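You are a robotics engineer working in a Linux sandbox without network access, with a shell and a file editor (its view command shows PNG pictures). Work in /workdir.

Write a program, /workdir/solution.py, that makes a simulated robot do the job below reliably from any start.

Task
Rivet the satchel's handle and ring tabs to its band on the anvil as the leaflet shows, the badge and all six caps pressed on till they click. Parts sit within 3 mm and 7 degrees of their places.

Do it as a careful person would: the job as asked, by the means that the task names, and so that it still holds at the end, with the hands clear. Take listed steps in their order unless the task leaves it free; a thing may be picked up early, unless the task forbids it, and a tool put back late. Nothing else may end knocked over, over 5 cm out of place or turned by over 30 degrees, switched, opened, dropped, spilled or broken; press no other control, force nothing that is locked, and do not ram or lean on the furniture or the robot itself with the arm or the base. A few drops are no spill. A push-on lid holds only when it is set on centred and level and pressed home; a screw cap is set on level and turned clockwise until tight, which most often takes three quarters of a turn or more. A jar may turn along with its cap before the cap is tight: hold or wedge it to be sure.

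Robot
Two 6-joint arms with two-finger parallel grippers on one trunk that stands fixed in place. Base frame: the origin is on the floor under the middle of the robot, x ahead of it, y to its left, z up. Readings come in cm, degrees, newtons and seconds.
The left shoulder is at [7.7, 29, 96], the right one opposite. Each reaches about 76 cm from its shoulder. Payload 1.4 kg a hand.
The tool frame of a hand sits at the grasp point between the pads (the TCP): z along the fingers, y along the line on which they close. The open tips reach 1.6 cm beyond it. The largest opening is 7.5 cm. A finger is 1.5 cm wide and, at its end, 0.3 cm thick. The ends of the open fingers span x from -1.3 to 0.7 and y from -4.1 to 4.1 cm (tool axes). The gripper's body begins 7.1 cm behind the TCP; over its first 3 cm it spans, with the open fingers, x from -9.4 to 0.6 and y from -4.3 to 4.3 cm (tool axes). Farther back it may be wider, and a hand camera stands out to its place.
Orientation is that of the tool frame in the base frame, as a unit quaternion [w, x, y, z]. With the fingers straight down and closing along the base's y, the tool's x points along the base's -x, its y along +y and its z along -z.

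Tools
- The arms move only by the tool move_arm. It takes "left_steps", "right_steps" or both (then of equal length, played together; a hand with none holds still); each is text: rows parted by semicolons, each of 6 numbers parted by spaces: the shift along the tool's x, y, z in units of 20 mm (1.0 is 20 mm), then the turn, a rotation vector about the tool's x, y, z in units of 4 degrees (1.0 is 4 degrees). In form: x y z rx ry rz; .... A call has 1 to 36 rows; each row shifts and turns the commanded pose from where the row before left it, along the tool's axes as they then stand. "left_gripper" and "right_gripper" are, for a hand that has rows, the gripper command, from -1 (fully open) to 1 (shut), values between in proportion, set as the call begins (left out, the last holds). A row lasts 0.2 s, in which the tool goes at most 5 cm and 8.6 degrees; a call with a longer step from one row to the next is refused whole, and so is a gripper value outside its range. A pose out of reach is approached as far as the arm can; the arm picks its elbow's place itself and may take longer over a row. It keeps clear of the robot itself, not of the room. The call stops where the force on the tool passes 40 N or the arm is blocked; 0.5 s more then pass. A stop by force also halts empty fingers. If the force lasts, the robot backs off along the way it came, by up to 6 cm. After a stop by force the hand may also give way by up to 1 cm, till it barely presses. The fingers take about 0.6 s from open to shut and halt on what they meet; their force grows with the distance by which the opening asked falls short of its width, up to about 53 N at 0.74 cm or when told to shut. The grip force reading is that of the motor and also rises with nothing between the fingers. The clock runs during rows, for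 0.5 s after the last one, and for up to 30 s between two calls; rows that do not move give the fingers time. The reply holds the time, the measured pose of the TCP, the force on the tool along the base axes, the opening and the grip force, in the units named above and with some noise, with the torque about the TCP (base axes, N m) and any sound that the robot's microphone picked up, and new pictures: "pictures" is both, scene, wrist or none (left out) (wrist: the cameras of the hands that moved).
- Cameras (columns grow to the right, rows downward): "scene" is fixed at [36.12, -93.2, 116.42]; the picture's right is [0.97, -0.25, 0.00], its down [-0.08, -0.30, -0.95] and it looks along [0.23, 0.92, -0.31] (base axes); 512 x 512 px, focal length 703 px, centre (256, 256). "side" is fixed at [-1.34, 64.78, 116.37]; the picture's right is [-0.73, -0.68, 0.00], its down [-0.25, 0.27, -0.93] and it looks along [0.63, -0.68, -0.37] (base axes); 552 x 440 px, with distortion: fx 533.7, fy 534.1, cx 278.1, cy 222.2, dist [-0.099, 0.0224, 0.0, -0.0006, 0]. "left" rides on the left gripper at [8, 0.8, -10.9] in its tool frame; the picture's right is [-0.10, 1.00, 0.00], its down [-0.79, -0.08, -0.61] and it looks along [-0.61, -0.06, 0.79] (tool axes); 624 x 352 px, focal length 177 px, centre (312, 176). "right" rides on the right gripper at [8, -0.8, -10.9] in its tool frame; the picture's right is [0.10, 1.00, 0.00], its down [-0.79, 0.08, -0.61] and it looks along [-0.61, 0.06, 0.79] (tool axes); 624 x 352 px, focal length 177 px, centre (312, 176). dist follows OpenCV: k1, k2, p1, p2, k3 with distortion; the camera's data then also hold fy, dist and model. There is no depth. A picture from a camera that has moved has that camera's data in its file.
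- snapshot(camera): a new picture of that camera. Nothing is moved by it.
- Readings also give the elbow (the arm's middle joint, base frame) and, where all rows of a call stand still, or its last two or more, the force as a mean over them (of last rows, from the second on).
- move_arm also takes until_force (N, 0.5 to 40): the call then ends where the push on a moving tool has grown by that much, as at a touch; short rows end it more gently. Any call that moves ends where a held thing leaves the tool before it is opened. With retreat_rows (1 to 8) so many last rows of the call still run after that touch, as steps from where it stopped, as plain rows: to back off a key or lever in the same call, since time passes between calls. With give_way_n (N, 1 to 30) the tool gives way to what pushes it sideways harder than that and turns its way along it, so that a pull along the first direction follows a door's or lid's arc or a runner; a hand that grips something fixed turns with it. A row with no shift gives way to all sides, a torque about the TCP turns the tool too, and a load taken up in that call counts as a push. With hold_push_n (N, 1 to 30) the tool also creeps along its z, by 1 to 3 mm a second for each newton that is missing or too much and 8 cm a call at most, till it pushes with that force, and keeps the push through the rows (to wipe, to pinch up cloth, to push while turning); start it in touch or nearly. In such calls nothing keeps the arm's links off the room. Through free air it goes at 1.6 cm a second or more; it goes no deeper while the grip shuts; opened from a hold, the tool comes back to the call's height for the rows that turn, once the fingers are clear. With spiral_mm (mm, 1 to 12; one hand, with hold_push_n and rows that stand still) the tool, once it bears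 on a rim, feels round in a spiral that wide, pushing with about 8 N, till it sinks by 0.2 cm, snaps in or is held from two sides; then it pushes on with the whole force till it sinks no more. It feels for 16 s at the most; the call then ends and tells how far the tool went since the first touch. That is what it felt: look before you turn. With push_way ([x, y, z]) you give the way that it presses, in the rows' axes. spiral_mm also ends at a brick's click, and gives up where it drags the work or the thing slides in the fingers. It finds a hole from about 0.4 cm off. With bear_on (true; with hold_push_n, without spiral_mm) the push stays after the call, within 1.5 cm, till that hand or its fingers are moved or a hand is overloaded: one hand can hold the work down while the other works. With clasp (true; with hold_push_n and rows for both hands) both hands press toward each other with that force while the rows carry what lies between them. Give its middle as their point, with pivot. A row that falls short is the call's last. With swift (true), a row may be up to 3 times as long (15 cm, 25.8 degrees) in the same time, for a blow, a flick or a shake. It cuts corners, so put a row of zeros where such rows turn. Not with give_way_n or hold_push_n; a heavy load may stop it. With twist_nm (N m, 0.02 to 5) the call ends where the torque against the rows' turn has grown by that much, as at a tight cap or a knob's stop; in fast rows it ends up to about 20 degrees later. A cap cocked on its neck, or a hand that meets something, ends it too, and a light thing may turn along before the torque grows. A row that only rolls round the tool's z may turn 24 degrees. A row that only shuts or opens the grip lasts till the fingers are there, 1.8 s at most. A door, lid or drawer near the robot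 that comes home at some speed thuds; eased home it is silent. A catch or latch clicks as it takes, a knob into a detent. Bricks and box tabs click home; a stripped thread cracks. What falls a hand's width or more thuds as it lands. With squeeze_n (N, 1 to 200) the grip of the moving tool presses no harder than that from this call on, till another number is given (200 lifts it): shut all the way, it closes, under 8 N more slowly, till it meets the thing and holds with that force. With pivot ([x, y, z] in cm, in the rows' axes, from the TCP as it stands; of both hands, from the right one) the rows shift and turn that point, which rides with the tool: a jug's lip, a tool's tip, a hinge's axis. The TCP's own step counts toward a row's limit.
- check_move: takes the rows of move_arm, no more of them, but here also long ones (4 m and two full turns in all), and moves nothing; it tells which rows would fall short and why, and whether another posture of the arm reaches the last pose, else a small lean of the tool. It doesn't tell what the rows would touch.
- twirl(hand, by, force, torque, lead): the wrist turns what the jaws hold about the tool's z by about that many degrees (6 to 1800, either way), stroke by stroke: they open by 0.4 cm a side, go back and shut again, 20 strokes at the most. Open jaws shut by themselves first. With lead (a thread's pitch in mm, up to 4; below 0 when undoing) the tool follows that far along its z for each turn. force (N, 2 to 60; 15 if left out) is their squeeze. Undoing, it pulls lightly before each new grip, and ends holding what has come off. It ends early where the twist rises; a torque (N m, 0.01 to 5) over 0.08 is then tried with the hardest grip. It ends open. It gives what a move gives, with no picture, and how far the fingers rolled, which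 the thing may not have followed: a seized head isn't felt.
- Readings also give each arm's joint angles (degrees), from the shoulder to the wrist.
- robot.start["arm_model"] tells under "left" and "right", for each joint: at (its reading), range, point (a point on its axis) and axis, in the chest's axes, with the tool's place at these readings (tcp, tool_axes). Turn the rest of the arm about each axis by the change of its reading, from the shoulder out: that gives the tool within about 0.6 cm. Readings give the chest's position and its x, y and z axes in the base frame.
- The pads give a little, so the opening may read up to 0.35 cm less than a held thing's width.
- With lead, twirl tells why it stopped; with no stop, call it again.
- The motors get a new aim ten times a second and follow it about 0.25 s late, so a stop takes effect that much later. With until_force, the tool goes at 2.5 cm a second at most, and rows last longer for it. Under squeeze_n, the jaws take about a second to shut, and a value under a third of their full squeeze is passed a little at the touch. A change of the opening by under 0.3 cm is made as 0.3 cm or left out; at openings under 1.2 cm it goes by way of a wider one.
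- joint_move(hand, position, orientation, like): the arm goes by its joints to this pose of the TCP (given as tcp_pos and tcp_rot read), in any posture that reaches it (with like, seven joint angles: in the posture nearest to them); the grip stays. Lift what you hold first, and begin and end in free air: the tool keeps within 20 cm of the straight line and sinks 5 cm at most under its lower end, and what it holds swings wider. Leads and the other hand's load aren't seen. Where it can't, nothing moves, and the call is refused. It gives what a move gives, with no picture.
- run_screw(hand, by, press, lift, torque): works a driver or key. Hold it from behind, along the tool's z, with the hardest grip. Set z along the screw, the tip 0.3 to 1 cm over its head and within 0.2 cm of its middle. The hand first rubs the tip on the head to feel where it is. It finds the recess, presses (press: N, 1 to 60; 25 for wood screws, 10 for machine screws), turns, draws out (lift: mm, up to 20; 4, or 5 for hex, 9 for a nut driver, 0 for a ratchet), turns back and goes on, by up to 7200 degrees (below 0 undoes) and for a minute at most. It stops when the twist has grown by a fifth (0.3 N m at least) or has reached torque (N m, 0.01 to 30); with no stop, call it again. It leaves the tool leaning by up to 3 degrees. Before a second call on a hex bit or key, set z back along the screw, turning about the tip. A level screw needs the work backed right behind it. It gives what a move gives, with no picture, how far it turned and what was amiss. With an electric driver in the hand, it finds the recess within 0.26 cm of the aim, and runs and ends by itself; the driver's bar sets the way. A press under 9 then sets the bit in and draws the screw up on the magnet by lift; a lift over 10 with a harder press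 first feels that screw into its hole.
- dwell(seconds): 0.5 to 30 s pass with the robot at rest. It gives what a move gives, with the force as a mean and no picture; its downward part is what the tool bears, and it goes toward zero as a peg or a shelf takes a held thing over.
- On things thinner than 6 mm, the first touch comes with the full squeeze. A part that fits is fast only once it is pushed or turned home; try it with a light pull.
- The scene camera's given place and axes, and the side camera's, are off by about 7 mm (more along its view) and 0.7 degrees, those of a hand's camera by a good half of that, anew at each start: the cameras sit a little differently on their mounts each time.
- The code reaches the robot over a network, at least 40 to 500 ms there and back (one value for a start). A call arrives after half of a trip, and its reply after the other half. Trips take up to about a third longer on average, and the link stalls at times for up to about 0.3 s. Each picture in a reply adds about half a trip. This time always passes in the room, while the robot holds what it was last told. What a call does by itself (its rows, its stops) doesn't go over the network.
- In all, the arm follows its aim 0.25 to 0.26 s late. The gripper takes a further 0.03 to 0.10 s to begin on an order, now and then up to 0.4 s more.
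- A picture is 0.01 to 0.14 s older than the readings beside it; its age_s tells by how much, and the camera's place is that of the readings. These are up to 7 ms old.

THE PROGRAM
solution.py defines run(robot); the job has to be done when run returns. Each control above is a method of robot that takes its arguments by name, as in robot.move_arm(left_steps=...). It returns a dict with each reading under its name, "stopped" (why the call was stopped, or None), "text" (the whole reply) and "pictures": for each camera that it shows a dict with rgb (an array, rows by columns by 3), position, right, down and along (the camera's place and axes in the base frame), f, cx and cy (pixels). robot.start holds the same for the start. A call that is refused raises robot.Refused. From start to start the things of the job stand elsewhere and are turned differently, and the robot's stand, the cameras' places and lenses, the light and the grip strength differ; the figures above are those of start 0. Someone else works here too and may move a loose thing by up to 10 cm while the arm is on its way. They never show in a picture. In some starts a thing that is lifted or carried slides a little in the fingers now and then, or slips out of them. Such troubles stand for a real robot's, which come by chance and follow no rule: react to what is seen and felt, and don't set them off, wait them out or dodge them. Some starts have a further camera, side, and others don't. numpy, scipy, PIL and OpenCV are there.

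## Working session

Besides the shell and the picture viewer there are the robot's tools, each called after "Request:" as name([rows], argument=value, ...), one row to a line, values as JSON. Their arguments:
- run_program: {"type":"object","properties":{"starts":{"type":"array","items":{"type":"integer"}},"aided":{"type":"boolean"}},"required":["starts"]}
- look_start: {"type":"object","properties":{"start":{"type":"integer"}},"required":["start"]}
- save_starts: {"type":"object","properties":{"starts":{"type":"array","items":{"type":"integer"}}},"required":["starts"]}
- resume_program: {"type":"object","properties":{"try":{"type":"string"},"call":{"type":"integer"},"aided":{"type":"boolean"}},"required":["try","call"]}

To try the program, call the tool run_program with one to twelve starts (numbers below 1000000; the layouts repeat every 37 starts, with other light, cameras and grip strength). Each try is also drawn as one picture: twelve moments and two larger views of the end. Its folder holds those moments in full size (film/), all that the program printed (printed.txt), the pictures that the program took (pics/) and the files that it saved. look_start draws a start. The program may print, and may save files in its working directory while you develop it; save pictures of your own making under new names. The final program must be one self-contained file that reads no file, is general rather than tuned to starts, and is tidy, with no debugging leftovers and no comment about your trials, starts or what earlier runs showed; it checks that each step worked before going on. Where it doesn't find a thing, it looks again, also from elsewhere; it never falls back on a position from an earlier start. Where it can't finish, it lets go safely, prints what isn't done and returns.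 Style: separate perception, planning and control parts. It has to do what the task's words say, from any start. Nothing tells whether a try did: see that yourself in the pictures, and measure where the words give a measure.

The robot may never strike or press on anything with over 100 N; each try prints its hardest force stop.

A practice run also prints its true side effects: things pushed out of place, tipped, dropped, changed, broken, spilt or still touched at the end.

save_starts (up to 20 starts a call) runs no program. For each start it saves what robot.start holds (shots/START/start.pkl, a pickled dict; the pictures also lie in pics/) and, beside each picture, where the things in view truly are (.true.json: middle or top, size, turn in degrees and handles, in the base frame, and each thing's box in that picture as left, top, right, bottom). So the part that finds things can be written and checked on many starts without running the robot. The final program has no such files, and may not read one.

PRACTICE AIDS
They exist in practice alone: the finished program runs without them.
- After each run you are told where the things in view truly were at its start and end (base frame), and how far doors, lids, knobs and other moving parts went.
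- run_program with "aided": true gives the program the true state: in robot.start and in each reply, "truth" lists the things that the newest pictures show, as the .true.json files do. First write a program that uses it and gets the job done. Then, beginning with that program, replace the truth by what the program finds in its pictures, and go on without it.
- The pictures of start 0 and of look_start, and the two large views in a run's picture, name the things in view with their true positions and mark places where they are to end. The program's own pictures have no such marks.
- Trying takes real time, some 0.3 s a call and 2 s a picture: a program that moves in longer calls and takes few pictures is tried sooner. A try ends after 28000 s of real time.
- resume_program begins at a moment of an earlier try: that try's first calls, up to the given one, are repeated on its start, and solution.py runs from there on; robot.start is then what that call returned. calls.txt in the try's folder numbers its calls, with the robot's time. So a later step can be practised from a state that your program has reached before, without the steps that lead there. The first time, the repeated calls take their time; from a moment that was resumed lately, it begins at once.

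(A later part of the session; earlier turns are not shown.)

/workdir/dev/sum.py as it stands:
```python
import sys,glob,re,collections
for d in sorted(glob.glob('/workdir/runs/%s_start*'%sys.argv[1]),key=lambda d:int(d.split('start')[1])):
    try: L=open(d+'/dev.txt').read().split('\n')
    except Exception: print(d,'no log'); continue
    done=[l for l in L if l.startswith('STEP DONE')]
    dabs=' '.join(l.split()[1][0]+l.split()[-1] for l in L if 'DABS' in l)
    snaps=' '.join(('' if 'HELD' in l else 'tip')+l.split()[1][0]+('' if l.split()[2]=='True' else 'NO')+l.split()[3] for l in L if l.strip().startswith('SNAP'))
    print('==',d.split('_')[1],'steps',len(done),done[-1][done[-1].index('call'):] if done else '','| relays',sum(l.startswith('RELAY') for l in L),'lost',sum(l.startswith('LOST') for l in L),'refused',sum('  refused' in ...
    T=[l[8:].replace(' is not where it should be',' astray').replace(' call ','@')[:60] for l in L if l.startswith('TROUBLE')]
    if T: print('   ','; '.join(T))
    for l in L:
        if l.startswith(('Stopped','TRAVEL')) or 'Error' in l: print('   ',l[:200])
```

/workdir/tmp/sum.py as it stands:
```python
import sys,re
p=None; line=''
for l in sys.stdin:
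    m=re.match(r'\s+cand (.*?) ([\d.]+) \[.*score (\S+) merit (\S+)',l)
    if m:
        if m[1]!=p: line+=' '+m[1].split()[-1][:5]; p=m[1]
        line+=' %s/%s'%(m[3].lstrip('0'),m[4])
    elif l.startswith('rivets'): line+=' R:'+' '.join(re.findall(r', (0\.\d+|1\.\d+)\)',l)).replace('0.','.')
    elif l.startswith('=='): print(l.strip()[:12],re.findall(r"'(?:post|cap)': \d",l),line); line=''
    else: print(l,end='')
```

Request:
run_program(starts=[264,287,263,266,268,271,272,276,277,278,279,283])

```text
start 264: the program ran to its end; ended at 2364 s after 852 calls; force stops 0; side effects: none; picture: runs/063_start264/film.png
truly, at the start (base frame, cm): stiffening strip middle [59.6, 30.1, 76.1], turned -20.0 degrees; leather band middle [57.4, 23.8, 76.2], turned -20.0 degrees; rivet post middle [45.5, -27.7, 74.8], turned 73.0 degrees; rivet post middle [47.8, -9.4, 74.8], turned -14.0 degrees; rivet post middle [56.7, -28.1, 74.8], turned 173.0 degrees; rivet post middle [37.7, 8.2, 74.8], turned -122.0 degrees; rivet post middle [39.7, -21.3, 74.8], turned -47.0 degrees; rivet post middle [47.6, 5.7, 74.8], turned 75.0 degrees; leather handle middle [71.3, 4.9, 76.7], turned 102.0 degrees; ring tab middle [43.1, 7.3, 75.5], turned 167.0 degrees; ring tab middle [63.1, 0.4, 75.5], turned 175.0 degrees; rivet cap middle [40.7, -2.9, 74.5], turned -161.0 degrees; rivet cap middle [41.2, -9.6, 74.5], turned -24.0 degrees; rivet cap middle [65.2, -5.9, 74.5], turned -150.0 degrees; rivet cap middle [67.7, -19.9, 74.5], turned -91.0 degrees; rivet cap middle [50.5, -6.4, 74.5], turned 154.0 degrees
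truly, at the end (base frame, cm): stiffening strip middle [57.4, 3.9, 76.7], turned -90.0 degrees; leather band middle [57.4, 3.9, 76.9], turned -90.0 degrees; rivet post middle [57.4, 16.0, 77.2], turned -35.0 degrees; rivet post middle [57.4, 13.6, 77.2], turned -13.0 degrees; leather handle middle [57.5, 3.9, 79.7], turned 90.0 degrees; ring tab middle [57.4, -8.7, 78.6], turned -90.0 degrees; ring tab middle [57.4, 16.6, 78.6], turned 89.0 degrees; rivet cap middle [57.4, 16.0, 78.0], turned 21.0 degrees; rivet cap middle [57.4, -5.7, 78.0], turned 50.0 degrees; rivet cap middle [57.4, 11.4, 78.0], turned -121.0 degrees; rivet cap middle [57.4, 13.6, 78.0], turned 75.0 degrees; rivet cap middle [57.5, -3.6, 78.0], turned -138.0 degrees; rivet cap middle [57.5, -8.2, 78.0], turned 93.0 degrees; oval badge middle [57.4, 3.9, 77.2], turned -90.0 degrees; thumb nut middle [48.5, 46.0, 75.1], turned -90.0 degrees; thumb nut middle [48.5, 52.0, 75.1], turned -90.0 degrees

start 287: the program ran to its end; ended at 2293 s after 793 calls; force stops 0; side effects: none; picture: runs/063_start287/film.png
truly, at the start (base frame, cm): stiffening strip middle [52.5, 27.4, 76.1], turned -18.0 degrees; leather band middle [50.4, 21.0, 76.2], turned -18.0 degrees; rivet post middle [64.1, -16.1, 74.8], turned -119.0 degrees; rivet post middle [46.3, -4.2, 74.8], turned -172.0 degrees; rivet post middle [60.7, -31.7, 74.8], turned 122.0 degrees; rivet post middle [53.0, -18.0, 74.8], turned 154.0 degrees; rivet post middle [37.4, -27.1, 74.4], turned -124.0 degrees; rivet post middle [61.5, -22.1, 74.8], turned 54.0 degrees; leather handle middle [66.8, -1.8, 76.7], turned 84.0 degrees; ring tab middle [60.0, 6.5, 75.5], turned -109.0 degrees; ring tab middle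 [44.9, 5.0, 75.5], turned -79.0 degrees; rivet cap middle [60.1, -6.1, 74.5], turned 23.0 degrees; rivet cap middle [46.9, -17.1, 74.5], turned 157.0 degrees; rivet cap middle [59.7, -14.9, 74.5], turned 176.0 degrees; rivet cap middle [34.9, -17.0, 74.5], turned 176.0 degrees; rivet cap middle [33.6, -8.3, 74.5], turned -92.0 degrees
truly, at the end (base frame, cm): stiffening strip middle [52.5, -1.0, 76.7], turned -90.0 degrees; leather band middle [52.5, -1.0, 76.9], turned -90.0 degrees; rivet post middle [52.6, 8.6, 77.2], turned -168.0 degrees; leather handle middle [52.5, -1.0, 79.7], turned 89.0 degrees; ring tab middle [52.5, -13.7, 78.6], turned -90.0 degrees; ring tab middle [52.6, 11.7, 78.6], turned 88.0 degrees; rivet cap middle [52.6, 8.6, 78.0], turned 84.0 degrees; rivet cap middle [52.4, -10.7, 78.0], turned -125.0 degrees; rivet cap middle [52.6, 6.4, 78.0], turned 178.0 degrees; rivet cap middle [52.4, -8.6, 78.0], turned -34.0 degrees; rivet cap middle [52.5, 11.1, 78.0], turned -78.0 degrees; rivet cap middle [52.5, -13.2, 78.0], turned 164.0 degrees; oval badge middle [52.5, -1.0, 77.2], turned -90.0 degrees; thumb nut middle [43.5, 41.0, 75.1], turned -90.0 degrees; bearing cover middle [43.5, 56.2, 74.7], turned -94.0 degrees; rivet block middle [47.0, -25.5, 74.6], turned -90.0 degrees

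start 263: the program ran to its end; ended at 1952 s after 615 calls; force stops 0; side effects: none; picture: runs/063_start263/film.png
truly, at the start (base frame, cm): stiffening strip middle [47.9, 24.6, 76.1], turned -12.0 degrees; leather band middle [46.5, 18.0, 76.2], turned -12.0 degrees; rivet post middle [32.1, -9.2, 74.8], turned 42.0 degrees; rivet post middle [53.7, -29.2, 74.8], turned 164.0 degrees; rivet post middle [58.3, -28.6, 74.8], turned 136.0 degrees; rivet post middle [43.7, -26.7, 76.0], turned 90.0 degrees; rivet post middle [28.6, -22.9, 74.8], turned -14.0 degrees; leather handle middle [60.0, -12.8, 76.7], turned 90.0 degrees; ring tab middle [30.5, -31.5, 75.5], turned 86.0 degrees; ring tab middle [36.1, 8.5, 75.5], turned -14.0 degrees; rivet cap middle [40.2, -21.5, 74.5], turned -1.0 degrees; rivet cap middle [54.4, -13.8, 74.5], turned -117.0 degrees; rivet cap middle [34.0, -14.3, 74.5], turned 100.0 degrees; rivet cap middle [52.9, -23.0, 74.5], turned -72.0 degrees; rivet cap middle [37.5, -17.2, 74.5], turned 142.0 degrees; rivet cap middle [37.0, -2.7, 74.5], turned 33.0 degrees
truly, at the end (base frame, cm): stiffening strip middle [47.5, -6.0, 76.7], turned -90.0 degrees; leather band middle [47.5, -6.0, 76.9], turned -90.0 degrees; rivet post middle [47.5, 6.2, 77.2], turned 78.0 degrees; rivet post middle [47.5, 3.6, 77.2], turned -103.0 degrees; rivet post middle [47.4, -18.1, 77.2], turned -167.0 degrees; rivet post middle [47.5, -15.7, 77.2], turned 78.0 degrees; leather handle middle [47.5, -6.0, 79.7], turned 90.0 degrees; ring tab middle [47.4, -18.7, 78.6], turned -90.0 degrees; ring tab middle [47.4, 6.6, 78.6], turned 92.0 degrees; rivet cap middle [47.5, -15.7, 78.0], turned 14.0 degrees; rivet cap middle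 [47.5, 3.6, 78.0], turned -43.0 degrees; rivet cap middle [47.5, 1.5, 78.0], turned 134.0 degrees; rivet cap middle [47.5, -13.6, 78.0], turned -100.0 degrees; rivet cap middle [47.4, -18.1, 78.0], turned -144.0 degrees; rivet cap middle [47.5, 6.2, 78.0], turned 61.0 degrees; oval badge middle [47.5, -6.0, 77.2], turned -90.0 degrees

start 266: the program ran to its end; ended at 1249 s after 452 calls; force stops 1, the hardest at 41 N; side effects: none; picture: runs/063_start266/film.png
truly, at the start (base frame, cm): stiffening strip middle [44.3, 39.3, 76.1], turned 12.0 degrees; leather band middle [45.7, 32.8, 76.2], turned 12.0 degrees; rivet post middle [37.2, 10.5, 74.8], turned 62.0 degrees; rivet post middle [40.3, -3.3, 74.8], turned 109.0 degrees; rivet post middle [37.4, -11.5, 74.8], turned 33.0 degrees; rivet post middle [45.4, -0.2, 74.8], turned -57.0 degrees; leather handle middle [63.5, 0.3, 76.7], turned 94.0 degrees; ring tab middle [58.0, 16.5, 75.5], turned 52.0 degrees; ring tab middle [35.8, 23.4, 75.5], turned -38.0 degrees; rivet cap middle [51.4, -19.7, 75.7], turned 27.0 degrees; rivet cap middle [34.9, -0.3, 74.5], turned -149.0 degrees; rivet cap middle [41.2, 0.0, 74.5], turned 137.0 degrees; rivet cap middle [44.9, 16.5, 74.5], turned -36.0 degrees; rivet cap middle [58.8, -20.8, 74.5], turned -113.0 degrees; oval badge middle [46.7, 5.9, 75.6], turned -111.0 degrees; rivet block middle [48.5, -15.9, 74.6], turned -91.0 degrees
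truly, at the end (base frame, cm): stiffening strip middle [47.5, 7.7, 74.5], turned 90.0 degrees; leather band middle [47.5, 7.7, 75.0], turned 90.0 degrees; rivet post middle [47.4, 19.9, 74.8], turned 163.0 degrees; rivet post middle [47.4, 0.3, 74.8], turned -167.0 degrees; rivet post middle [47.4, -1.8, 74.8], turned 146.0 degrees; rivet post middle [47.4, -4.4, 74.8], turned -155.0 degrees; leather handle middle [63.5, 0.3, 76.7], turned 94.0 degrees; ring tab middle [58.0, 16.5, 75.5], turned 52.0 degrees; ring tab middle [35.8, 23.4, 75.5], turned -38.0 degrees; rivet cap middle [51.4, -19.7, 75.7], turned 27.0 degrees; rivet cap middle [34.9, -0.3, 74.5], turned -149.0 degrees; rivet cap middle [41.2, 0.0, 74.5], turned 137.0 degrees; rivet cap middle [44.9, 16.5, 74.5], turned -37.0 degrees; rivet cap middle [58.8, -20.8, 74.5], turned -113.0 degrees; oval badge middle [47.5, 7.7, 75.4], turned -91.0 degrees; thumb nut middle [43.5, 51.0, 75.1], turned -90.0 degrees

start 268: the program ran to its end; ended at 2026 s after 610 calls; force stops 0; side effects: none; picture: runs/063_start268/film.png
truly, at the start (base frame, cm): stiffening strip middle [40.8, 40.4, 76.1], turned 7.0 degrees; leather band middle [41.6, 33.8, 76.2], turned 7.0 degrees; rivet post middle [42.7, 1.9, 74.8], turned -130.0 degrees; rivet post middle [41.6, -4.3, 74.8], turned 162.0 degrees; rivet post middle [33.8, 1.6, 74.8], turned 122.0 degrees; rivet post middle [45.4, -5.2, 75.6], turned -173.0 degrees; rivet post middle [31.4, -15.5, 74.8], turned -118.0 degrees; rivet post middle [54.4, -14.4, 74.8], turned -57.0 degrees; leather handle middle [56.2, 13.7, 76.7], turned -89.0 degrees; ring tab middle [64.2, 20.8, 75.5], turned 132.0 degrees; ring tab middle [58.9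, -2.1, 75.5], turned -59.0 degrees; rivet cap middle [60.9, 2.4, 74.5], turned -132.0 degrees; rivet cap middle [41.0, 16.7, 74.5], turned -15.0 degrees; rivet cap middle [53.7, -6.0, 74.5], turned 3.0 degrees; rivet cap middle [51.8, 16.3, 74.5], turned -40.0 degrees; rivet cap middle [31.9, 12.2, 74.5], turned 161.0 degrees
truly, at the end (base frame, cm): stiffening strip middle [47.5, 9.0, 76.7], turned -90.0 degrees; leather band middle [47.5, 9.0, 76.9], turned -90.0 degrees; rivet post middle [47.5, 16.5, 77.2], turned 103.0 degrees; rivet post middle [47.5, 21.1, 77.2], turned -145.0 degrees; leather handle middle [47.5, 9.0, 79.7], turned -90.0 degrees; ring tab middle [47.4, 21.6, 78.6], turned 92.0 degrees; ring tab middle [47.3, -3.6, 78.6], turned -93.0 degrees; rivet cap middle [47.5, 18.6, 78.0], turned -11.0 degrees; rivet cap middle [47.4, -3.1, 78.0], turned 5.0 degrees; rivet cap middle [47.4, -0.6, 78.0], turned 63.0 degrees; rivet cap middle [47.5, 16.5, 78.0], turned 21.0 degrees; rivet cap middle [47.5, 21.1, 78.0], turned -170.0 degrees; rivet cap middle [47.4, 1.5, 78.0], turned -103.0 degrees; oval badge middle [47.5, 9.0, 77.2], turned -90.0 degrees; thumb nut middle [38.5, 51.0, 75.1], turned -90.0 degrees; strap rest middle [41.3, 36.9, 75.0], turned -83.0 degrees

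start 271: the program ran to its end; ended at 2533 s after 906 calls; force stops 0; side effects: none; picture: runs/063_start271/film.png
truly, at the start (base frame, cm): stiffening strip middle [49.3, 39.1, 76.1], turned -13.0 degrees; leather band middle [47.8, 32.5, 76.2], turned -13.0 degrees; rivet post middle [63.8, 1.9, 74.8], turned 60.0 degrees; rivet post middle [34.0, -0.6, 74.8], turned 38.0 degrees; rivet post middle [45.8, -2.8, 75.6], turned 20.0 degrees; rivet post middle [35.6, -6.3, 74.8], turned -28.0 degrees; rivet post middle [33.7, -21.6, 74.8], turned -119.0 degrees; rivet post middle [41.0, -0.6, 74.8], turned -16.0 degrees; leather handle middle [54.2, 12.5, 76.7], turned -97.0 degrees; ring tab middle [37.0, 13.4, 75.5], turned -92.0 degrees; ring tab middle [30.5, -15.1, 75.5], turned 151.0 degrees; rivet cap middle [40.3, 9.0, 74.5], turned 8.0 degrees; rivet cap middle [35.5, 2.9, 74.5], turned 50.0 degrees; rivet cap middle [55.6, -9.7, 74.5], turned 22.0 degrees; rivet cap middle [45.5, 3.1, 75.3], turned -31.0 degrees; rivet cap middle [40.5, -22.9, 74.5], turned 124.0 degrees
truly, at the end (base frame, cm): stiffening strip middle [47.5, 9.0, 76.7], turned -90.0 degrees; leather band middle [47.5, 9.0, 76.9], turned -90.0 degrees; rivet post middle [47.6, -0.6, 77.2], turned -12.0 degrees; rivet post middle [47.5, 21.1, 77.2], turned 124.0 degrees; rivet post middle [47.4, 16.5, 77.2], turned 34.0 degrees; rivet post middle [47.5, -3.1, 77.2], turned -101.0 degrees; rivet post middle [47.4, 18.6, 77.2], turned -168.0 degrees; leather handle middle [47.5, 9.0, 79.7], turned -90.0 degrees; ring tab middle [47.5, 21.6, 78.6], turned 90.0 degrees; ring tab middle [47.5, -3.6, 78.6], turned -90.0 degrees; rivet cap middle [47.6,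 -0.6, 78.0], turned -53.0 degrees; rivet cap middle [47.5, 21.1, 78.0], turned 112.0 degrees; rivet cap middle [47.4, 16.5, 78.0], turned -9.0 degrees; rivet cap middle [47.4, 1.5, 78.0], turned -106.0 degrees; rivet cap middle [47.4, 18.6, 78.0], turned 86.0 degrees; rivet cap middle [47.5, -3.1, 78.0], turned 139.0 degrees

start 272: the program ran to its end; ended at 2144 s after 711 calls; force stops 0; side effects: none; picture: runs/063_start272/film.png
truly, at the start (base frame, cm): stiffening strip middle [37.2, 35.2, 76.1], turned -24.0 degrees; leather band middle [34.5, 29.1, 76.2], turned -24.0 degrees; rivet post middle [30.8, -19.7, 74.8], turned 62.0 degrees; rivet post middle [39.6, 2.2, 75.6], turned 171.0 degrees; rivet post middle [39.4, -12.6, 74.8], turned -10.0 degrees; rivet post middle [38.3, -9.7, 74.8], turned 71.0 degrees; rivet post middle [30.7, -9.6, 74.8], turned 14.0 degrees; rivet post middle [54.6, -16.8, 74.8], turned -93.0 degrees; leather handle middle [50.6, 7.6, 76.7], turned 93.0 degrees; ring tab middle [62.1, 4.8, 75.5], turned 71.0 degrees; ring tab middle [27.0, 10.4, 75.5], turned -90.0 degrees; rivet cap middle [27.2, -6.2, 74.5], turned -160.0 degrees; rivet cap middle [30.5, -3.6, 74.5], turned 5.0 degrees; rivet cap middle [45.4, -7.6, 75.3], turned -18.0 degrees; rivet cap middle [52.0, -20.2, 74.5], turned 123.0 degrees; rivet cap middle [58.2, -3.5, 74.5], turned -129.0 degrees
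truly, at the end (base frame, cm): stiffening strip middle [42.4, 4.0, 76.7], turned -90.0 degrees; leather band middle [42.5, 4.0, 76.9], turned -90.0 degrees; rivet post middle [42.5, -3.5, 77.2], turned 136.0 degrees; rivet post middle [42.5, 16.1, 77.2], turned -135.0 degrees; rivet post middle [42.5, -8.1, 77.2], turned 79.0 degrees; rivet post middle [42.5, 11.4, 77.2], turned 168.0 degrees; rivet post middle [42.5, 13.6, 77.2], turned -135.0 degrees; rivet post middle [42.5, -5.6, 77.2], turned -12.0 degrees; leather handle middle [42.5, 3.9, 79.7], turned 90.0 degrees; ring tab middle [42.5, -8.7, 78.6], turned -93.0 degrees; ring tab middle [42.4, 16.6, 78.6], turned 92.0 degrees; rivet cap middle [42.5, -3.5, 78.0], turned -144.0 degrees; rivet cap middle [42.5, 16.1, 78.0], turned 36.0 degrees; rivet cap middle [42.5, -8.1, 78.0], turned 72.0 degrees; rivet cap middle [42.5, -5.6, 78.0], turned 139.0 degrees; rivet cap middle [42.5, 11.4, 78.0], turned -157.0 degrees

start 276: the program ran to its end; ended at 2493 s after 884 calls; force stops 0; side effects: none; picture: runs/063_start276/film.png
truly, at the start (base frame, cm): stiffening strip middle [39.9, 38.2, 76.1], turned 5.0 degrees; leather band middle [40.5, 31.5, 76.2], turned 5.0 degrees; rivet post middle [31.5, -14.4, 74.8], turned 85.0 degrees; rivet post middle [37.4, 9.1, 74.8], turned -166.0 degrees; rivet post middle [45.5, -11.3, 76.0], turned 73.0 degrees; rivet post middle [28.1, 8.1, 74.8], turned -85.0 degrees; leather handle middle [62.9, 4.9, 76.7], turned 87.0 degrees; ring tab middle [53.3, 11.9, 75.5], turned 35.0 degrees; ring tab middle [30.8, -8.1, 75.5], turned 64.0 degrees; rivet cap middle [33.2, 11.9, 74.5], turned -18.0 degrees; rivet cap middle [30.6, 19.9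, 74.5], turned -114.0 degrees; rivet cap middle [41.6, -0.9, 74.5], turned -8.0 degrees; rivet cap middle [58.0, -21.2, 74.5], turned 21.0 degrees; rivet cap middle [55.3, 18.8, 74.5], turned -175.0 degrees; rivet cap middle [44.5, 8.1, 75.3], turned -112.0 degrees; oval badge middle [37.1, 3.1, 75.6], turned -77.0 degrees
truly, at the end (base frame, cm): stiffening strip middle [47.5, 9.0, 76.7], turned -90.0 degrees; leather band middle [47.4, 8.9, 76.9], turned -90.0 degrees; rivet post middle [47.4, 16.5, 77.2], turned 166.0 degrees; rivet post middle [47.4, 18.6, 77.2], turned -78.0 degrees; rivet post middle [47.4, -3.2, 77.2], turned 167.0 degrees; rivet post middle [47.4, 21.1, 77.2], turned 13.0 degrees; leather handle middle [47.5, 8.9, 79.7], turned 90.0 degrees; ring tab middle [47.3, -3.7, 78.6], turned -96.0 degrees; ring tab middle [47.4, 21.6, 78.6], turned 90.0 degrees; rivet cap middle [47.4, -3.2, 78.0], turned 133.0 degrees; rivet cap middle [47.4, 1.4, 78.0], turned -141.0 degrees; rivet cap middle [47.4, -0.7, 78.0], turned -2.0 degrees; rivet cap middle [67.5, -19.0, 74.5], turned -13.0 degrees; rivet cap middle [47.4, 16.5, 78.0], turned -130.0 degrees; rivet cap middle [47.4, 21.1, 78.0], turned -146.0 degrees; oval badge middle [47.4, 8.9, 77.2], turned -91.0 degrees

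start 277: the program ran to its end; ended at 1901 s after 676 calls; force stops 0; side effects: none; picture: runs/063_start277/film.png
truly, at the start (base frame, cm): stiffening strip middle [42.4, 34.7, 76.1], turned -29.0 degrees; leather band middle [39.2, 28.8, 76.2], turned -29.0 degrees; rivet post middle [46.6, -17.2, 74.8], turned -106.0 degrees; rivet post middle [37.5, 2.2, 74.8], turned 150.0 degrees; rivet post middle [23.5, -27.0, 74.8], turned 168.0 degrees; rivet post middle [44.8, 14.6, 75.6], turned -136.0 degrees; rivet post middle [29.6, -15.4, 76.0], turned -28.0 degrees; rivet post middle [53.7, -20.9, 74.8], turned -40.0 degrees; leather handle middle [48.7, -4.6, 76.7], turned -87.0 degrees; ring tab middle [32.9, 4.6, 75.5], turned 62.0 degrees; ring tab middle [26.0, -7.7, 75.5], turned 62.0 degrees; rivet cap middle [51.1, 16.4, 74.5], turned 24.0 degrees; rivet cap middle [50.2, -22.9, 74.5], turned -142.0 degrees; rivet cap middle [52.7, 10.6, 74.5], turned -150.0 degrees; rivet cap middle [48.6, 8.5, 74.5], turned 110.0 degrees; rivet cap middle [35.8, 10.2, 74.5], turned -34.0 degrees
truly, at the end (base frame, cm): stiffening strip middle [42.5, 4.0, 76.7], turned -90.0 degrees; leather band middle [42.5, 4.0, 76.9], turned -90.0 degrees; rivet post middle [42.4, -8.1, 77.2], turned -14.0 degrees; rivet post middle [42.4, -3.6, 77.2], turned -77.0 degrees; rivet post middle [42.5, 11.5, 77.2], turned 51.0 degrees; rivet post middle [42.4, -5.7, 77.2], turned 141.0 degrees; leather handle middle [42.4, 3.9, 79.7], turned -90.0 degrees; ring tab middle [42.4, 16.6, 78.6], turned 90.0 degrees; ring tab middle [42.4, -8.7, 78.6], turned -89.0 degrees; rivet cap middle [42.4, -3.6, 78.0], turned -51.0 degrees; rivet cap middle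 [42.4, -8.1, 78.0], turned -157.0 degrees; rivet cap middle [42.5, 11.5, 78.0], turned -75.0 degrees; rivet cap middle [42.4, -5.7, 78.0], turned -175.0 degrees; rivet cap middle [42.5, 16.1, 78.0], turned 26.0 degrees; rivet cap middle [42.5, 13.5, 78.0], turned -110.0 degrees; oval badge middle [42.5, 4.0, 77.2], turned -90.0 degrees

start 278: the program ran to its end; ended at 1821 s after 640 calls; force stops 0; side effects: none; picture: runs/063_start278/film.png
truly, at the start (base frame, cm): stiffening strip middle [39.5, 25.8, 76.1], turned -2.0 degrees; leather band middle [39.2, 19.1, 76.2], turned -2.0 degrees; rivet post middle [40.1, -2.6, 75.6], turned 98.0 degrees; rivet post middle [52.3, -19.0, 74.8], turned -161.0 degrees; rivet post middle [27.7, -20.9, 74.8], turned 53.0 degrees; rivet post middle [37.7, 1.4, 74.4], turned 80.0 degrees; rivet post middle [58.1, -0.6, 74.8], turned 147.0 degrees; rivet post middle [55.9, -17.4, 74.8], turned -67.0 degrees; leather handle middle [52.3, -2.8, 76.7], turned -90.0 degrees; ring tab middle [34.7, -3.8, 75.5], turned 65.0 degrees; ring tab middle [60.3, -10.9, 75.5], turned 153.0 degrees; rivet cap middle [56.9, 5.6, 74.5], turned -38.0 degrees; rivet cap middle [34.1, -16.0, 74.5], turned -17.0 degrees; rivet cap middle [27.2, -13.4, 74.5], turned -160.0 degrees; rivet cap middle [46.9, 5.2, 74.5], turned -53.0 degrees; rivet cap middle [48.5, -14.4, 74.5], turned 88.0 degrees
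truly, at the end (base frame, cm): stiffening strip middle [42.5, -1.0, 76.7], turned -90.0 degrees; leather band middle [42.5, -1.0, 76.9], turned -90.0 degrees; rivet post middle [42.5, 11.2, 77.2], turned 77.0 degrees; rivet post middle [42.6, 6.4, 77.2], turned -78.0 degrees; rivet post middle [42.5, -10.7, 77.2], turned 125.0 degrees; rivet post middle [42.5, -8.6, 77.2], turned 101.0 degrees; rivet post middle [42.4, -13.2, 77.2], turned 33.0 degrees; leather handle middle [42.5, -1.1, 79.7], turned -90.0 degrees; ring tab middle [42.5, 11.7, 78.6], turned 89.0 degrees; ring tab middle [42.4, -13.6, 78.6], turned -90.0 degrees; rivet cap middle [42.6, 6.4, 78.0], turned -37.0 degrees; rivet cap middle [42.5, -10.7, 78.0], turned 164.0 degrees; rivet cap middle [42.5, 11.2, 78.0], turned 75.0 degrees; rivet cap middle [42.5, 8.5, 78.0], turned -53.0 degrees; rivet cap middle [42.4, -13.2, 78.0], turned -122.0 degrees; rivet cap middle [42.5, -8.6, 78.0], turned 125.0 degrees

start 279: the program ran to its end; ended at 1532 s after 577 calls; force stops 0; side effects: none; picture: runs/063_start279/film.png
truly, at the start (base frame, cm): stiffening strip middle [42.3, 44.6, 76.1], turned -9.0 degrees; leather band middle [41.3, 38.0, 76.2], turned -9.0 degrees; rivet post middle [37.2, 27.9, 74.8], turned 19.0 degrees; rivet post middle [51.7, 5.6, 74.8], turned 7.0 degrees; rivet post middle [40.7, -0.3, 74.8], turned 119.0 degrees; rivet post middle [27.5, 7.6, 74.8], turned -146.0 degrees; rivet post middle [30.6, 17.7, 74.8], turned 140.0 degrees; rivet post middle [55.3, 16.3, 74.8], turned 43.0 degrees; leather handle middle [58.3, 0.6, 76.7], turned 100.0 degrees; ring tab middle [36.0, 22.7, 75.5], turned 63.0 degrees; ring tab middle [41.4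, 15.9, 75.5], turned -1.0 degrees; rivet cap middle [28.5, -13.4, 74.5], turned 16.0 degrees; rivet cap middle [59.3, 20.4, 74.5], turned 104.0 degrees; rivet cap middle [31.8, -3.8, 74.5], turned -112.0 degrees; rivet cap middle [34.4, 13.7, 74.5], turned -150.0 degrees; rivet cap middle [64.2, 21.6, 74.5], turned 47.0 degrees
truly, at the end (base frame, cm): stiffening strip middle [47.4, 14.0, 76.7], turned -90.0 degrees; leather band middle [47.5, 14.0, 76.9], turned -90.0 degrees; rivet post middle [47.4, 23.5, 77.2], turned 104.0 degrees; rivet post middle [47.5, 26.1, 77.2], turned -144.0 degrees; rivet post middle [47.5, 4.4, 77.2], turned -125.0 degrees; rivet post middle [47.5, 1.9, 77.2], turned 35.0 degrees; leather handle middle [47.4, 13.9, 79.7], turned 90.0 degrees; ring tab middle [47.5, 1.3, 78.6], turned -89.0 degrees; ring tab middle [47.4, 26.6, 78.6], turned 90.0 degrees; rivet cap middle [47.5, 1.9, 78.0], turned 46.0 degrees; rivet cap middle [47.5, 21.5, 78.0], turned 29.0 degrees; rivet cap middle [47.5, 26.1, 78.0], turned -37.0 degrees; rivet cap middle [47.4, 6.4, 78.0], turned -89.0 degrees; rivet cap middle [47.4, 23.5, 78.0], turned 151.0 degrees; rivet cap middle [47.5, 4.4, 78.0], turned -121.0 degrees; oval badge middle [47.5, 14.0, 77.2], turned -89.0 degrees

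start 283: the program ran to its end; ended at 2270 s after 756 calls; force stops 0; side effects: none; picture: runs/063_start283/film.png
truly, at the start (base frame, cm): stiffening strip middle [35.7, 36.9, 76.1], turned -10.0 degrees; leather band middle [34.4, 30.3, 76.2], turned -10.0 degrees; rivet post middle [54.1, 7.4, 74.8], turned -152.0 degrees; rivet post middle [38.8, -8.8, 74.8], turned 179.0 degrees; rivet post middle [43.9, -18.7, 74.8], turned 12.0 degrees; rivet post middle [35.7, -1.3, 75.6], turned 135.0 degrees; rivet post middle [30.5, 4.2, 74.8], turned -92.0 degrees; rivet post middle [49.5, -14.4, 74.8], turned 159.0 degrees; leather handle middle [46.8, 8.7, 76.7], turned -81.0 degrees; ring tab middle [39.7, 46.3, 75.5], turned -29.0 degrees; ring tab middle [20.6, 19.0, 75.5], turned -177.0 degrees; rivet cap middle [56.1, 1.1, 74.5], turned -172.0 degrees; rivet cap middle [35.4, -4.7, 75.3], turned 28.0 degrees; rivet cap middle [45.4, -5.5, 74.5], turned -144.0 degrees; rivet cap middle [31.8, 15.4, 74.5], turned -84.0 degrees; rivet cap middle [21.1, -0.9, 74.5], turned 170.0 degrees
truly, at the end (base frame, cm): stiffening strip middle [37.5, 8.9, 76.7], turned -89.0 degrees; leather band middle [37.5, 8.9, 76.9], turned -89.0 degrees; rivet post middle [37.4, 16.4, 77.2], turned -33.0 degrees; leather handle middle [37.5, 8.9, 79.7], turned -89.0 degrees; ring tab middle [37.4, 21.6, 78.6], turned 89.0 degrees; ring tab middle [37.6, -3.6, 78.6], turned -91.0 degrees; rivet cap middle [37.5, 18.5, 78.0], turned 85.0 degrees; rivet cap middle [37.6, -3.2, 78.0], turned -2.0 degrees; rivet cap middle [37.6, -0.7, 78.0], turned 110.0 degrees; rivet cap middle [37.4, 21.1, 78.0], turned -70.0 degrees; rivet cap middle [37.4,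 16.4, 78.0], turned -74.0 degrees; rivet cap middle [37.5, 1.5, 78.0], turned 107.0 degrees; oval badge middle [37.5, 8.9, 77.2], turned -90.0 degrees; thumb nut middle [28.5, 51.0, 75.1], turned -90.0 degrees; thumb nut middle [28.5, 57.0, 75.1], turned -90.0 degrees; strap rest middle [35.0, 33.5, 75.0], turned -100.0 degrees
```

```bash
cd /workdir; python3 dev/sum.py 063 2>&1 | cut -c1-330; grep -v -e "^  cand" runs/063_start266/dev.txt | cut -c1-220 | sed -n '/^PLAN badge/,$p' | head -70
```

```text
== start263 steps 13 call 576 real 2395 | relays 0 lost 0 refused 0 | dabs p6 p2 p5 p1 p2 p1 s5 b2 b1 r1 r1 h4 c1 c1 c1 c1 c1 c2 | snaps tipb29 c25 c29 c25 c25 c25 c32
== start264 steps 13 call 835 real 3423 | relays 3 lost 0 refused 0 | dabs p2 p2 p1 p10 p6 p10 s7 b4 b1 r1 r1 h6 c4 c9 c1 c11 c1 c1 c1 | snaps tipb25 c20 c20 c29 cNO30 c29 c20 c20
    the cap does not snap on@683
== start266 steps 3 call 402 real 1207 | relays 3 lost 0 refused 0 | dabs p5 p1 p2 p2 p2 p3 s1 b1 b3 | snaps tipb29
    Stopped: the band has come off the anvil.
== start268 steps 13 call 593 real 2826 | relays 1 lost 0 refused 0 | dabs p1 p2 p1 p3 p1 p2 s6 b5 b2 r1 r1 h1 c1 c12 c1 c1 c1 c4 | snaps tipb29 c20 c33 c20 c32 c25 c20
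== start271 steps 13 call 888 real 2846 | relays 3 lost 0 refused 0 | dabs p10 p3 p3 p2 p3 p6 s1 b1 b1 r1 r1 h2 h2 c1 c1 c1 c1 c1 c3 | snaps tipb29 c29 c20 c20 c20 c20 c20
    a ring tab astray@532; a ring tab astray@550; a ring tab astray@568; a cap astray@808
== start272 steps 13 call 695 real 2595 | relays 3 lost 0 refused 0 | dabs p1 p1 p1 p2 p6 p1 s1 b3 b1 b1 r1 r2 h2 c1 c1 c1 c4 c1 c5 | snaps tipb25 c33 c25 c20 c25 c29 c33
== start276 steps 12 call 837 real 3397 | relays 1 lost 0 refused 0 | dabs p1 p3 p9 p8 p2 p3 s9 b5 b1 r1 r1 h2 c1 c1 c2 c1 c1 c1 | snaps tipb20 c20 cNO30 c29 c29 c20 c25
    the handle does not go over its posts@512; the cap does not snap on@606; a cap astray@660; a cap astray@861; no hand gets at a cap@876; no hand gets at a cap@877; no hand gets at a cap@878; no hand gets at a cap@879; no hand gets at a cap@880; no hand gets at a cap@881
    Stopped: no hand gets at a cap.
== start277 steps 13 call 659 real 2407 | relays 1 lost 1 refused 0 | dabs p2 p1 p13 p5 p8 p2 s1 b1 b2 r1 r1 h1 c1 c1 c1 c3 c1 c1 | snaps tipb20 c25 c25 c29 c20 c29 c25
    a band astray@359
== start278 steps 13 call 622 real 2174 | relays 2 lost 0 refused 0 | dabs p1 p1 p6 p5 p1 p1 s2 b1 b1 r1 r2 h1 c1 c1 c1 c1 c1 c2 | snaps tipb20 c25 c20 c20 c20 c20 c20
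== start279 steps 13 call 559 real 2045 | relays 0 lost 0 refused 0 | dabs p1 p1 p1 p1 p1 p2 s3 b3 b1 r1 r1 h1 c1 c1 c1 c2 c1 c1 | snaps tipb25 c29 c20 c25 c29 c29 c29
== start283 steps 13 call 737 real 2980 | relays 3 lost 0 refused 0 | dabs p1 p1 p1 p1 p2 p1 s5 b1 b1 r1 r1 h2 c7 c1 c1 c1 c2 c1 | snaps tipb20 c20 c25 c25 c25 c33 c20
    the handle has turned between the fingers@543
== start287 steps 13 call 775 real 2924 | relays 5 lost 0 refused 0 | dabs p2 p1 p1 p2 p1 p2 s9 b6 b1 b3 r1 r1 h1 c2 c1 c9 c2 c1 c1 | snaps tipbNO30 tipb30 c29 c33 c34 c20 c25 c20
    a ring tab astray@456
PLAN badge at 0.0 cm from  badge [45.8  5.6 75.4]->[51.7  8.6 77.2] left cost 0.4 tilt 10->10 az 70->90 at [-0.2  0.   0.4]
 seen [ 0.01 -0.04 -0.   -0.    0.   -0.55] [1.0] None
  belies 27 1.00
 at grasp err [-0.06 -0.03  0.    0.06 -0.09 -0.21] [-0.61  0.2   0.08]
 shut w 1.68 of 1.76 []
  in hand [-0.01  0.12 -0.   -0.    0.    0.01] w 1.68 None
  belies 28 0.96
  in hand [1.0] [ 0.01 -0.    0.01 -0.    0.58 -0.01] w 1.68 None
  in hand [1.0] [ 0.   -0.    0.    0.    0.5  -0.01] w 1.68 None
  in hand [1.0] [ 0.01 -0.    0.01 -0.    0.61 -0.01] w 1.68 None
   dab [ 0.01  0.21 -0.15] seen [ 0.04  0.22 -0.08  0.42  0.26  0.31] h 77.29 [-0.1  0.   2.4]
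   levelled [-0.01 -0.05  0.1 ] None
  in hand [1.0] [ 0.01 -0.    0.   -0.    0.54  0.01] w 1.68 None
   dab [ 0.23  0.11 -0.05] seen [ 0.29  0.11  0.02 -0.23 -0.35  0.35] h 77.35 [0.9 0.6 3.5]
    tried [ 0.42  0.1  -0.01]
  in hand [1.0] [ 0.   -0.    0.   -0.    0.58  0.  ] w 1.68 None
   dab [0.14 0.21 0.03] seen [0.1  0.2  0.03 0.1  0.06 0.38] h 77.40 [0.4 0.3 3.9]
    tried [0.13 0.25 0.03]
  in hand [1.0] [ 0.01 -0.    0.01 -0.    0.62 -0.01] w 1.68 None
   dab [ 0.06  0.09 -0.1 ] seen [ 0.07  0.12 -0.12  0.18 -0.07  0.31] h 77.27 [1.  0.3 3.8]
  DABS badge left [ 0.05 -0.01 -0.11] 3
 RESULT badge at 0.0 cm from  q 0.98 [ 0.04  0.01  0.02  0.3  -0.88 -0.4 ] None call 430
PUSH badge [51.7  8.7 77.2]->[51.7  8.7 77.2] left cost 0.9 tilt 15->15 az -31->-31 at [-0.3 -0.5  0.7] r 50
   on top [0.04 0.02 0.02] [ 0.63 -0.7   3.86] 0.31
   press 20 [ 0.01 -0.05  0.02] [ 1.55 -0.58  3.8 ] most 33.1 13 []
   press 25 [ 0.05 -0.01  0.04] [-1.74  0.58  2.45] most 33.1 13 []
    HEARD heard: snap call 440
   press 29 [-0.7  -0.38  2.5 ] [-3.3   0.67  4.64] most 33.1 14 ['heard: snap', 'stopped in row 15 (left hand): the force on the tool passed its limit at 41 N (the readings are from after the stop); the commanded pose i
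  SNAP badge True 29
  belies 389 0.05
Stopped: the band has come off the anvil.
Not done: the post at 12.1 cm from the anvil's middle.
Not done: the post at 9.6 cm from the anvil's middle.
Not done: the post at 7.5 cm from the anvil's middle.
Not done: the post at -12.1 cm from the anvil's middle.
Not done: the post at -9.6 cm from the anvil's middle.
Not done: the post at -7.5 cm from the anvil's middle.
Not done: the strip at 0.0 cm from the anvil's middle.
Not done: the band at 0.0 cm from the anvil's middle.
Not done: the badge at 0.0 cm from the anvil's middle.
Not done: the ring tab at 12.1 cm from the anvil's middle.
Not done: the ring tab at -12.1 cm from the anvil's middle.
Not done: the handle at 0.0 cm from the anvil's middle.
Not done: the cap at 12.1 cm from the anvil's middle.
Not done: the cap at -12.1 cm from the anvil's middle.
Not done: the cap at -9.6 cm from the anvil's middle.
Not done: the cap at -7.5 cm from the anvil's middle.
Not done: the cap at 7.5 cm from the anvil's middle.
Not done: the cap at 9.6 cm from the anvil's middle.
```

```bash
cd /workdir; ls runs | tail -5; ls runs/063*; wc -l src/*.py
```

```text
063_start277
063_start278
063_start279
063_start283
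063_start287
runs/063_start263:
calls.txt
dev.txt
end.pkl
film
film.png
log.txt
pics
printed.txt
solution.py
survey.pkl
v

runs/063_start264:
calls.txt
dev.txt
end.pkl
film
film.png
log.txt
pics
printed.txt
solution.py
survey.pkl
v

runs/063_start266:
calls.txt
dev.txt
end.pkl
film
film.png
log.txt
pics
printed.txt
solution.py
survey.pkl
v

runs/063_start268:
calls.txt
dev.txt
end.pkl
film
film.png
log.txt
pics
printed.txt
solution.py
survey.pkl
v

runs/063_start271:
calls.txt
dev.txt
end.pkl
film
film.png
log.txt
pics
printed.txt
solution.py
survey.pkl
v

runs/063_start272:
calls.txt
dev.txt
end.pkl
film
film.png
log.txt
pics
printed.txt
solution.py
survey.pkl
v

runs/063_start276:
calls.txt
dev.txt
end.pkl
film
film.png
log.txt
pics
printed.txt
solution.py
survey.pkl
v

runs/063_start277:
calls.txt
dev.txt
end.pkl
film
film.png
log.txt
pics
printed.txt
solution.py
survey.pkl
v

runs/063_start278:
calls.txt
dev.txt
end.pkl
film
film.png
log.txt
pics
printed.txt
solution.py
survey.pkl
v

runs/063_start279:
calls.txt
dev.txt
end.pkl
film
film.png
log.txt
pics
printed.txt
solution.py
survey.pkl
v

runs/063_start283:
calls.txt
dev.txt
end.pkl
film
film.png
log.txt
pics
printed.txt
solution.py
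survey.pkl
v

runs/063_start287:
calls.txt
dev.txt
end.pkl
film
film.png
log.txt
pics
printed.txt
solution.py
survey.pkl
v
   179 src/10_geometry.py
   356 src/20_camera.py
   208 src/21_shapes.py
    80 src/22_parts.py
   436 src/23_find.py
    18 src/24_scene.py
    82 src/25_scene.py
   159 src/26_survey.py
   434 src/30_plan.py
   218 src/40_arm.py
   364 src/50_hands.py
   386 src/60_job.py
  2920 total
```

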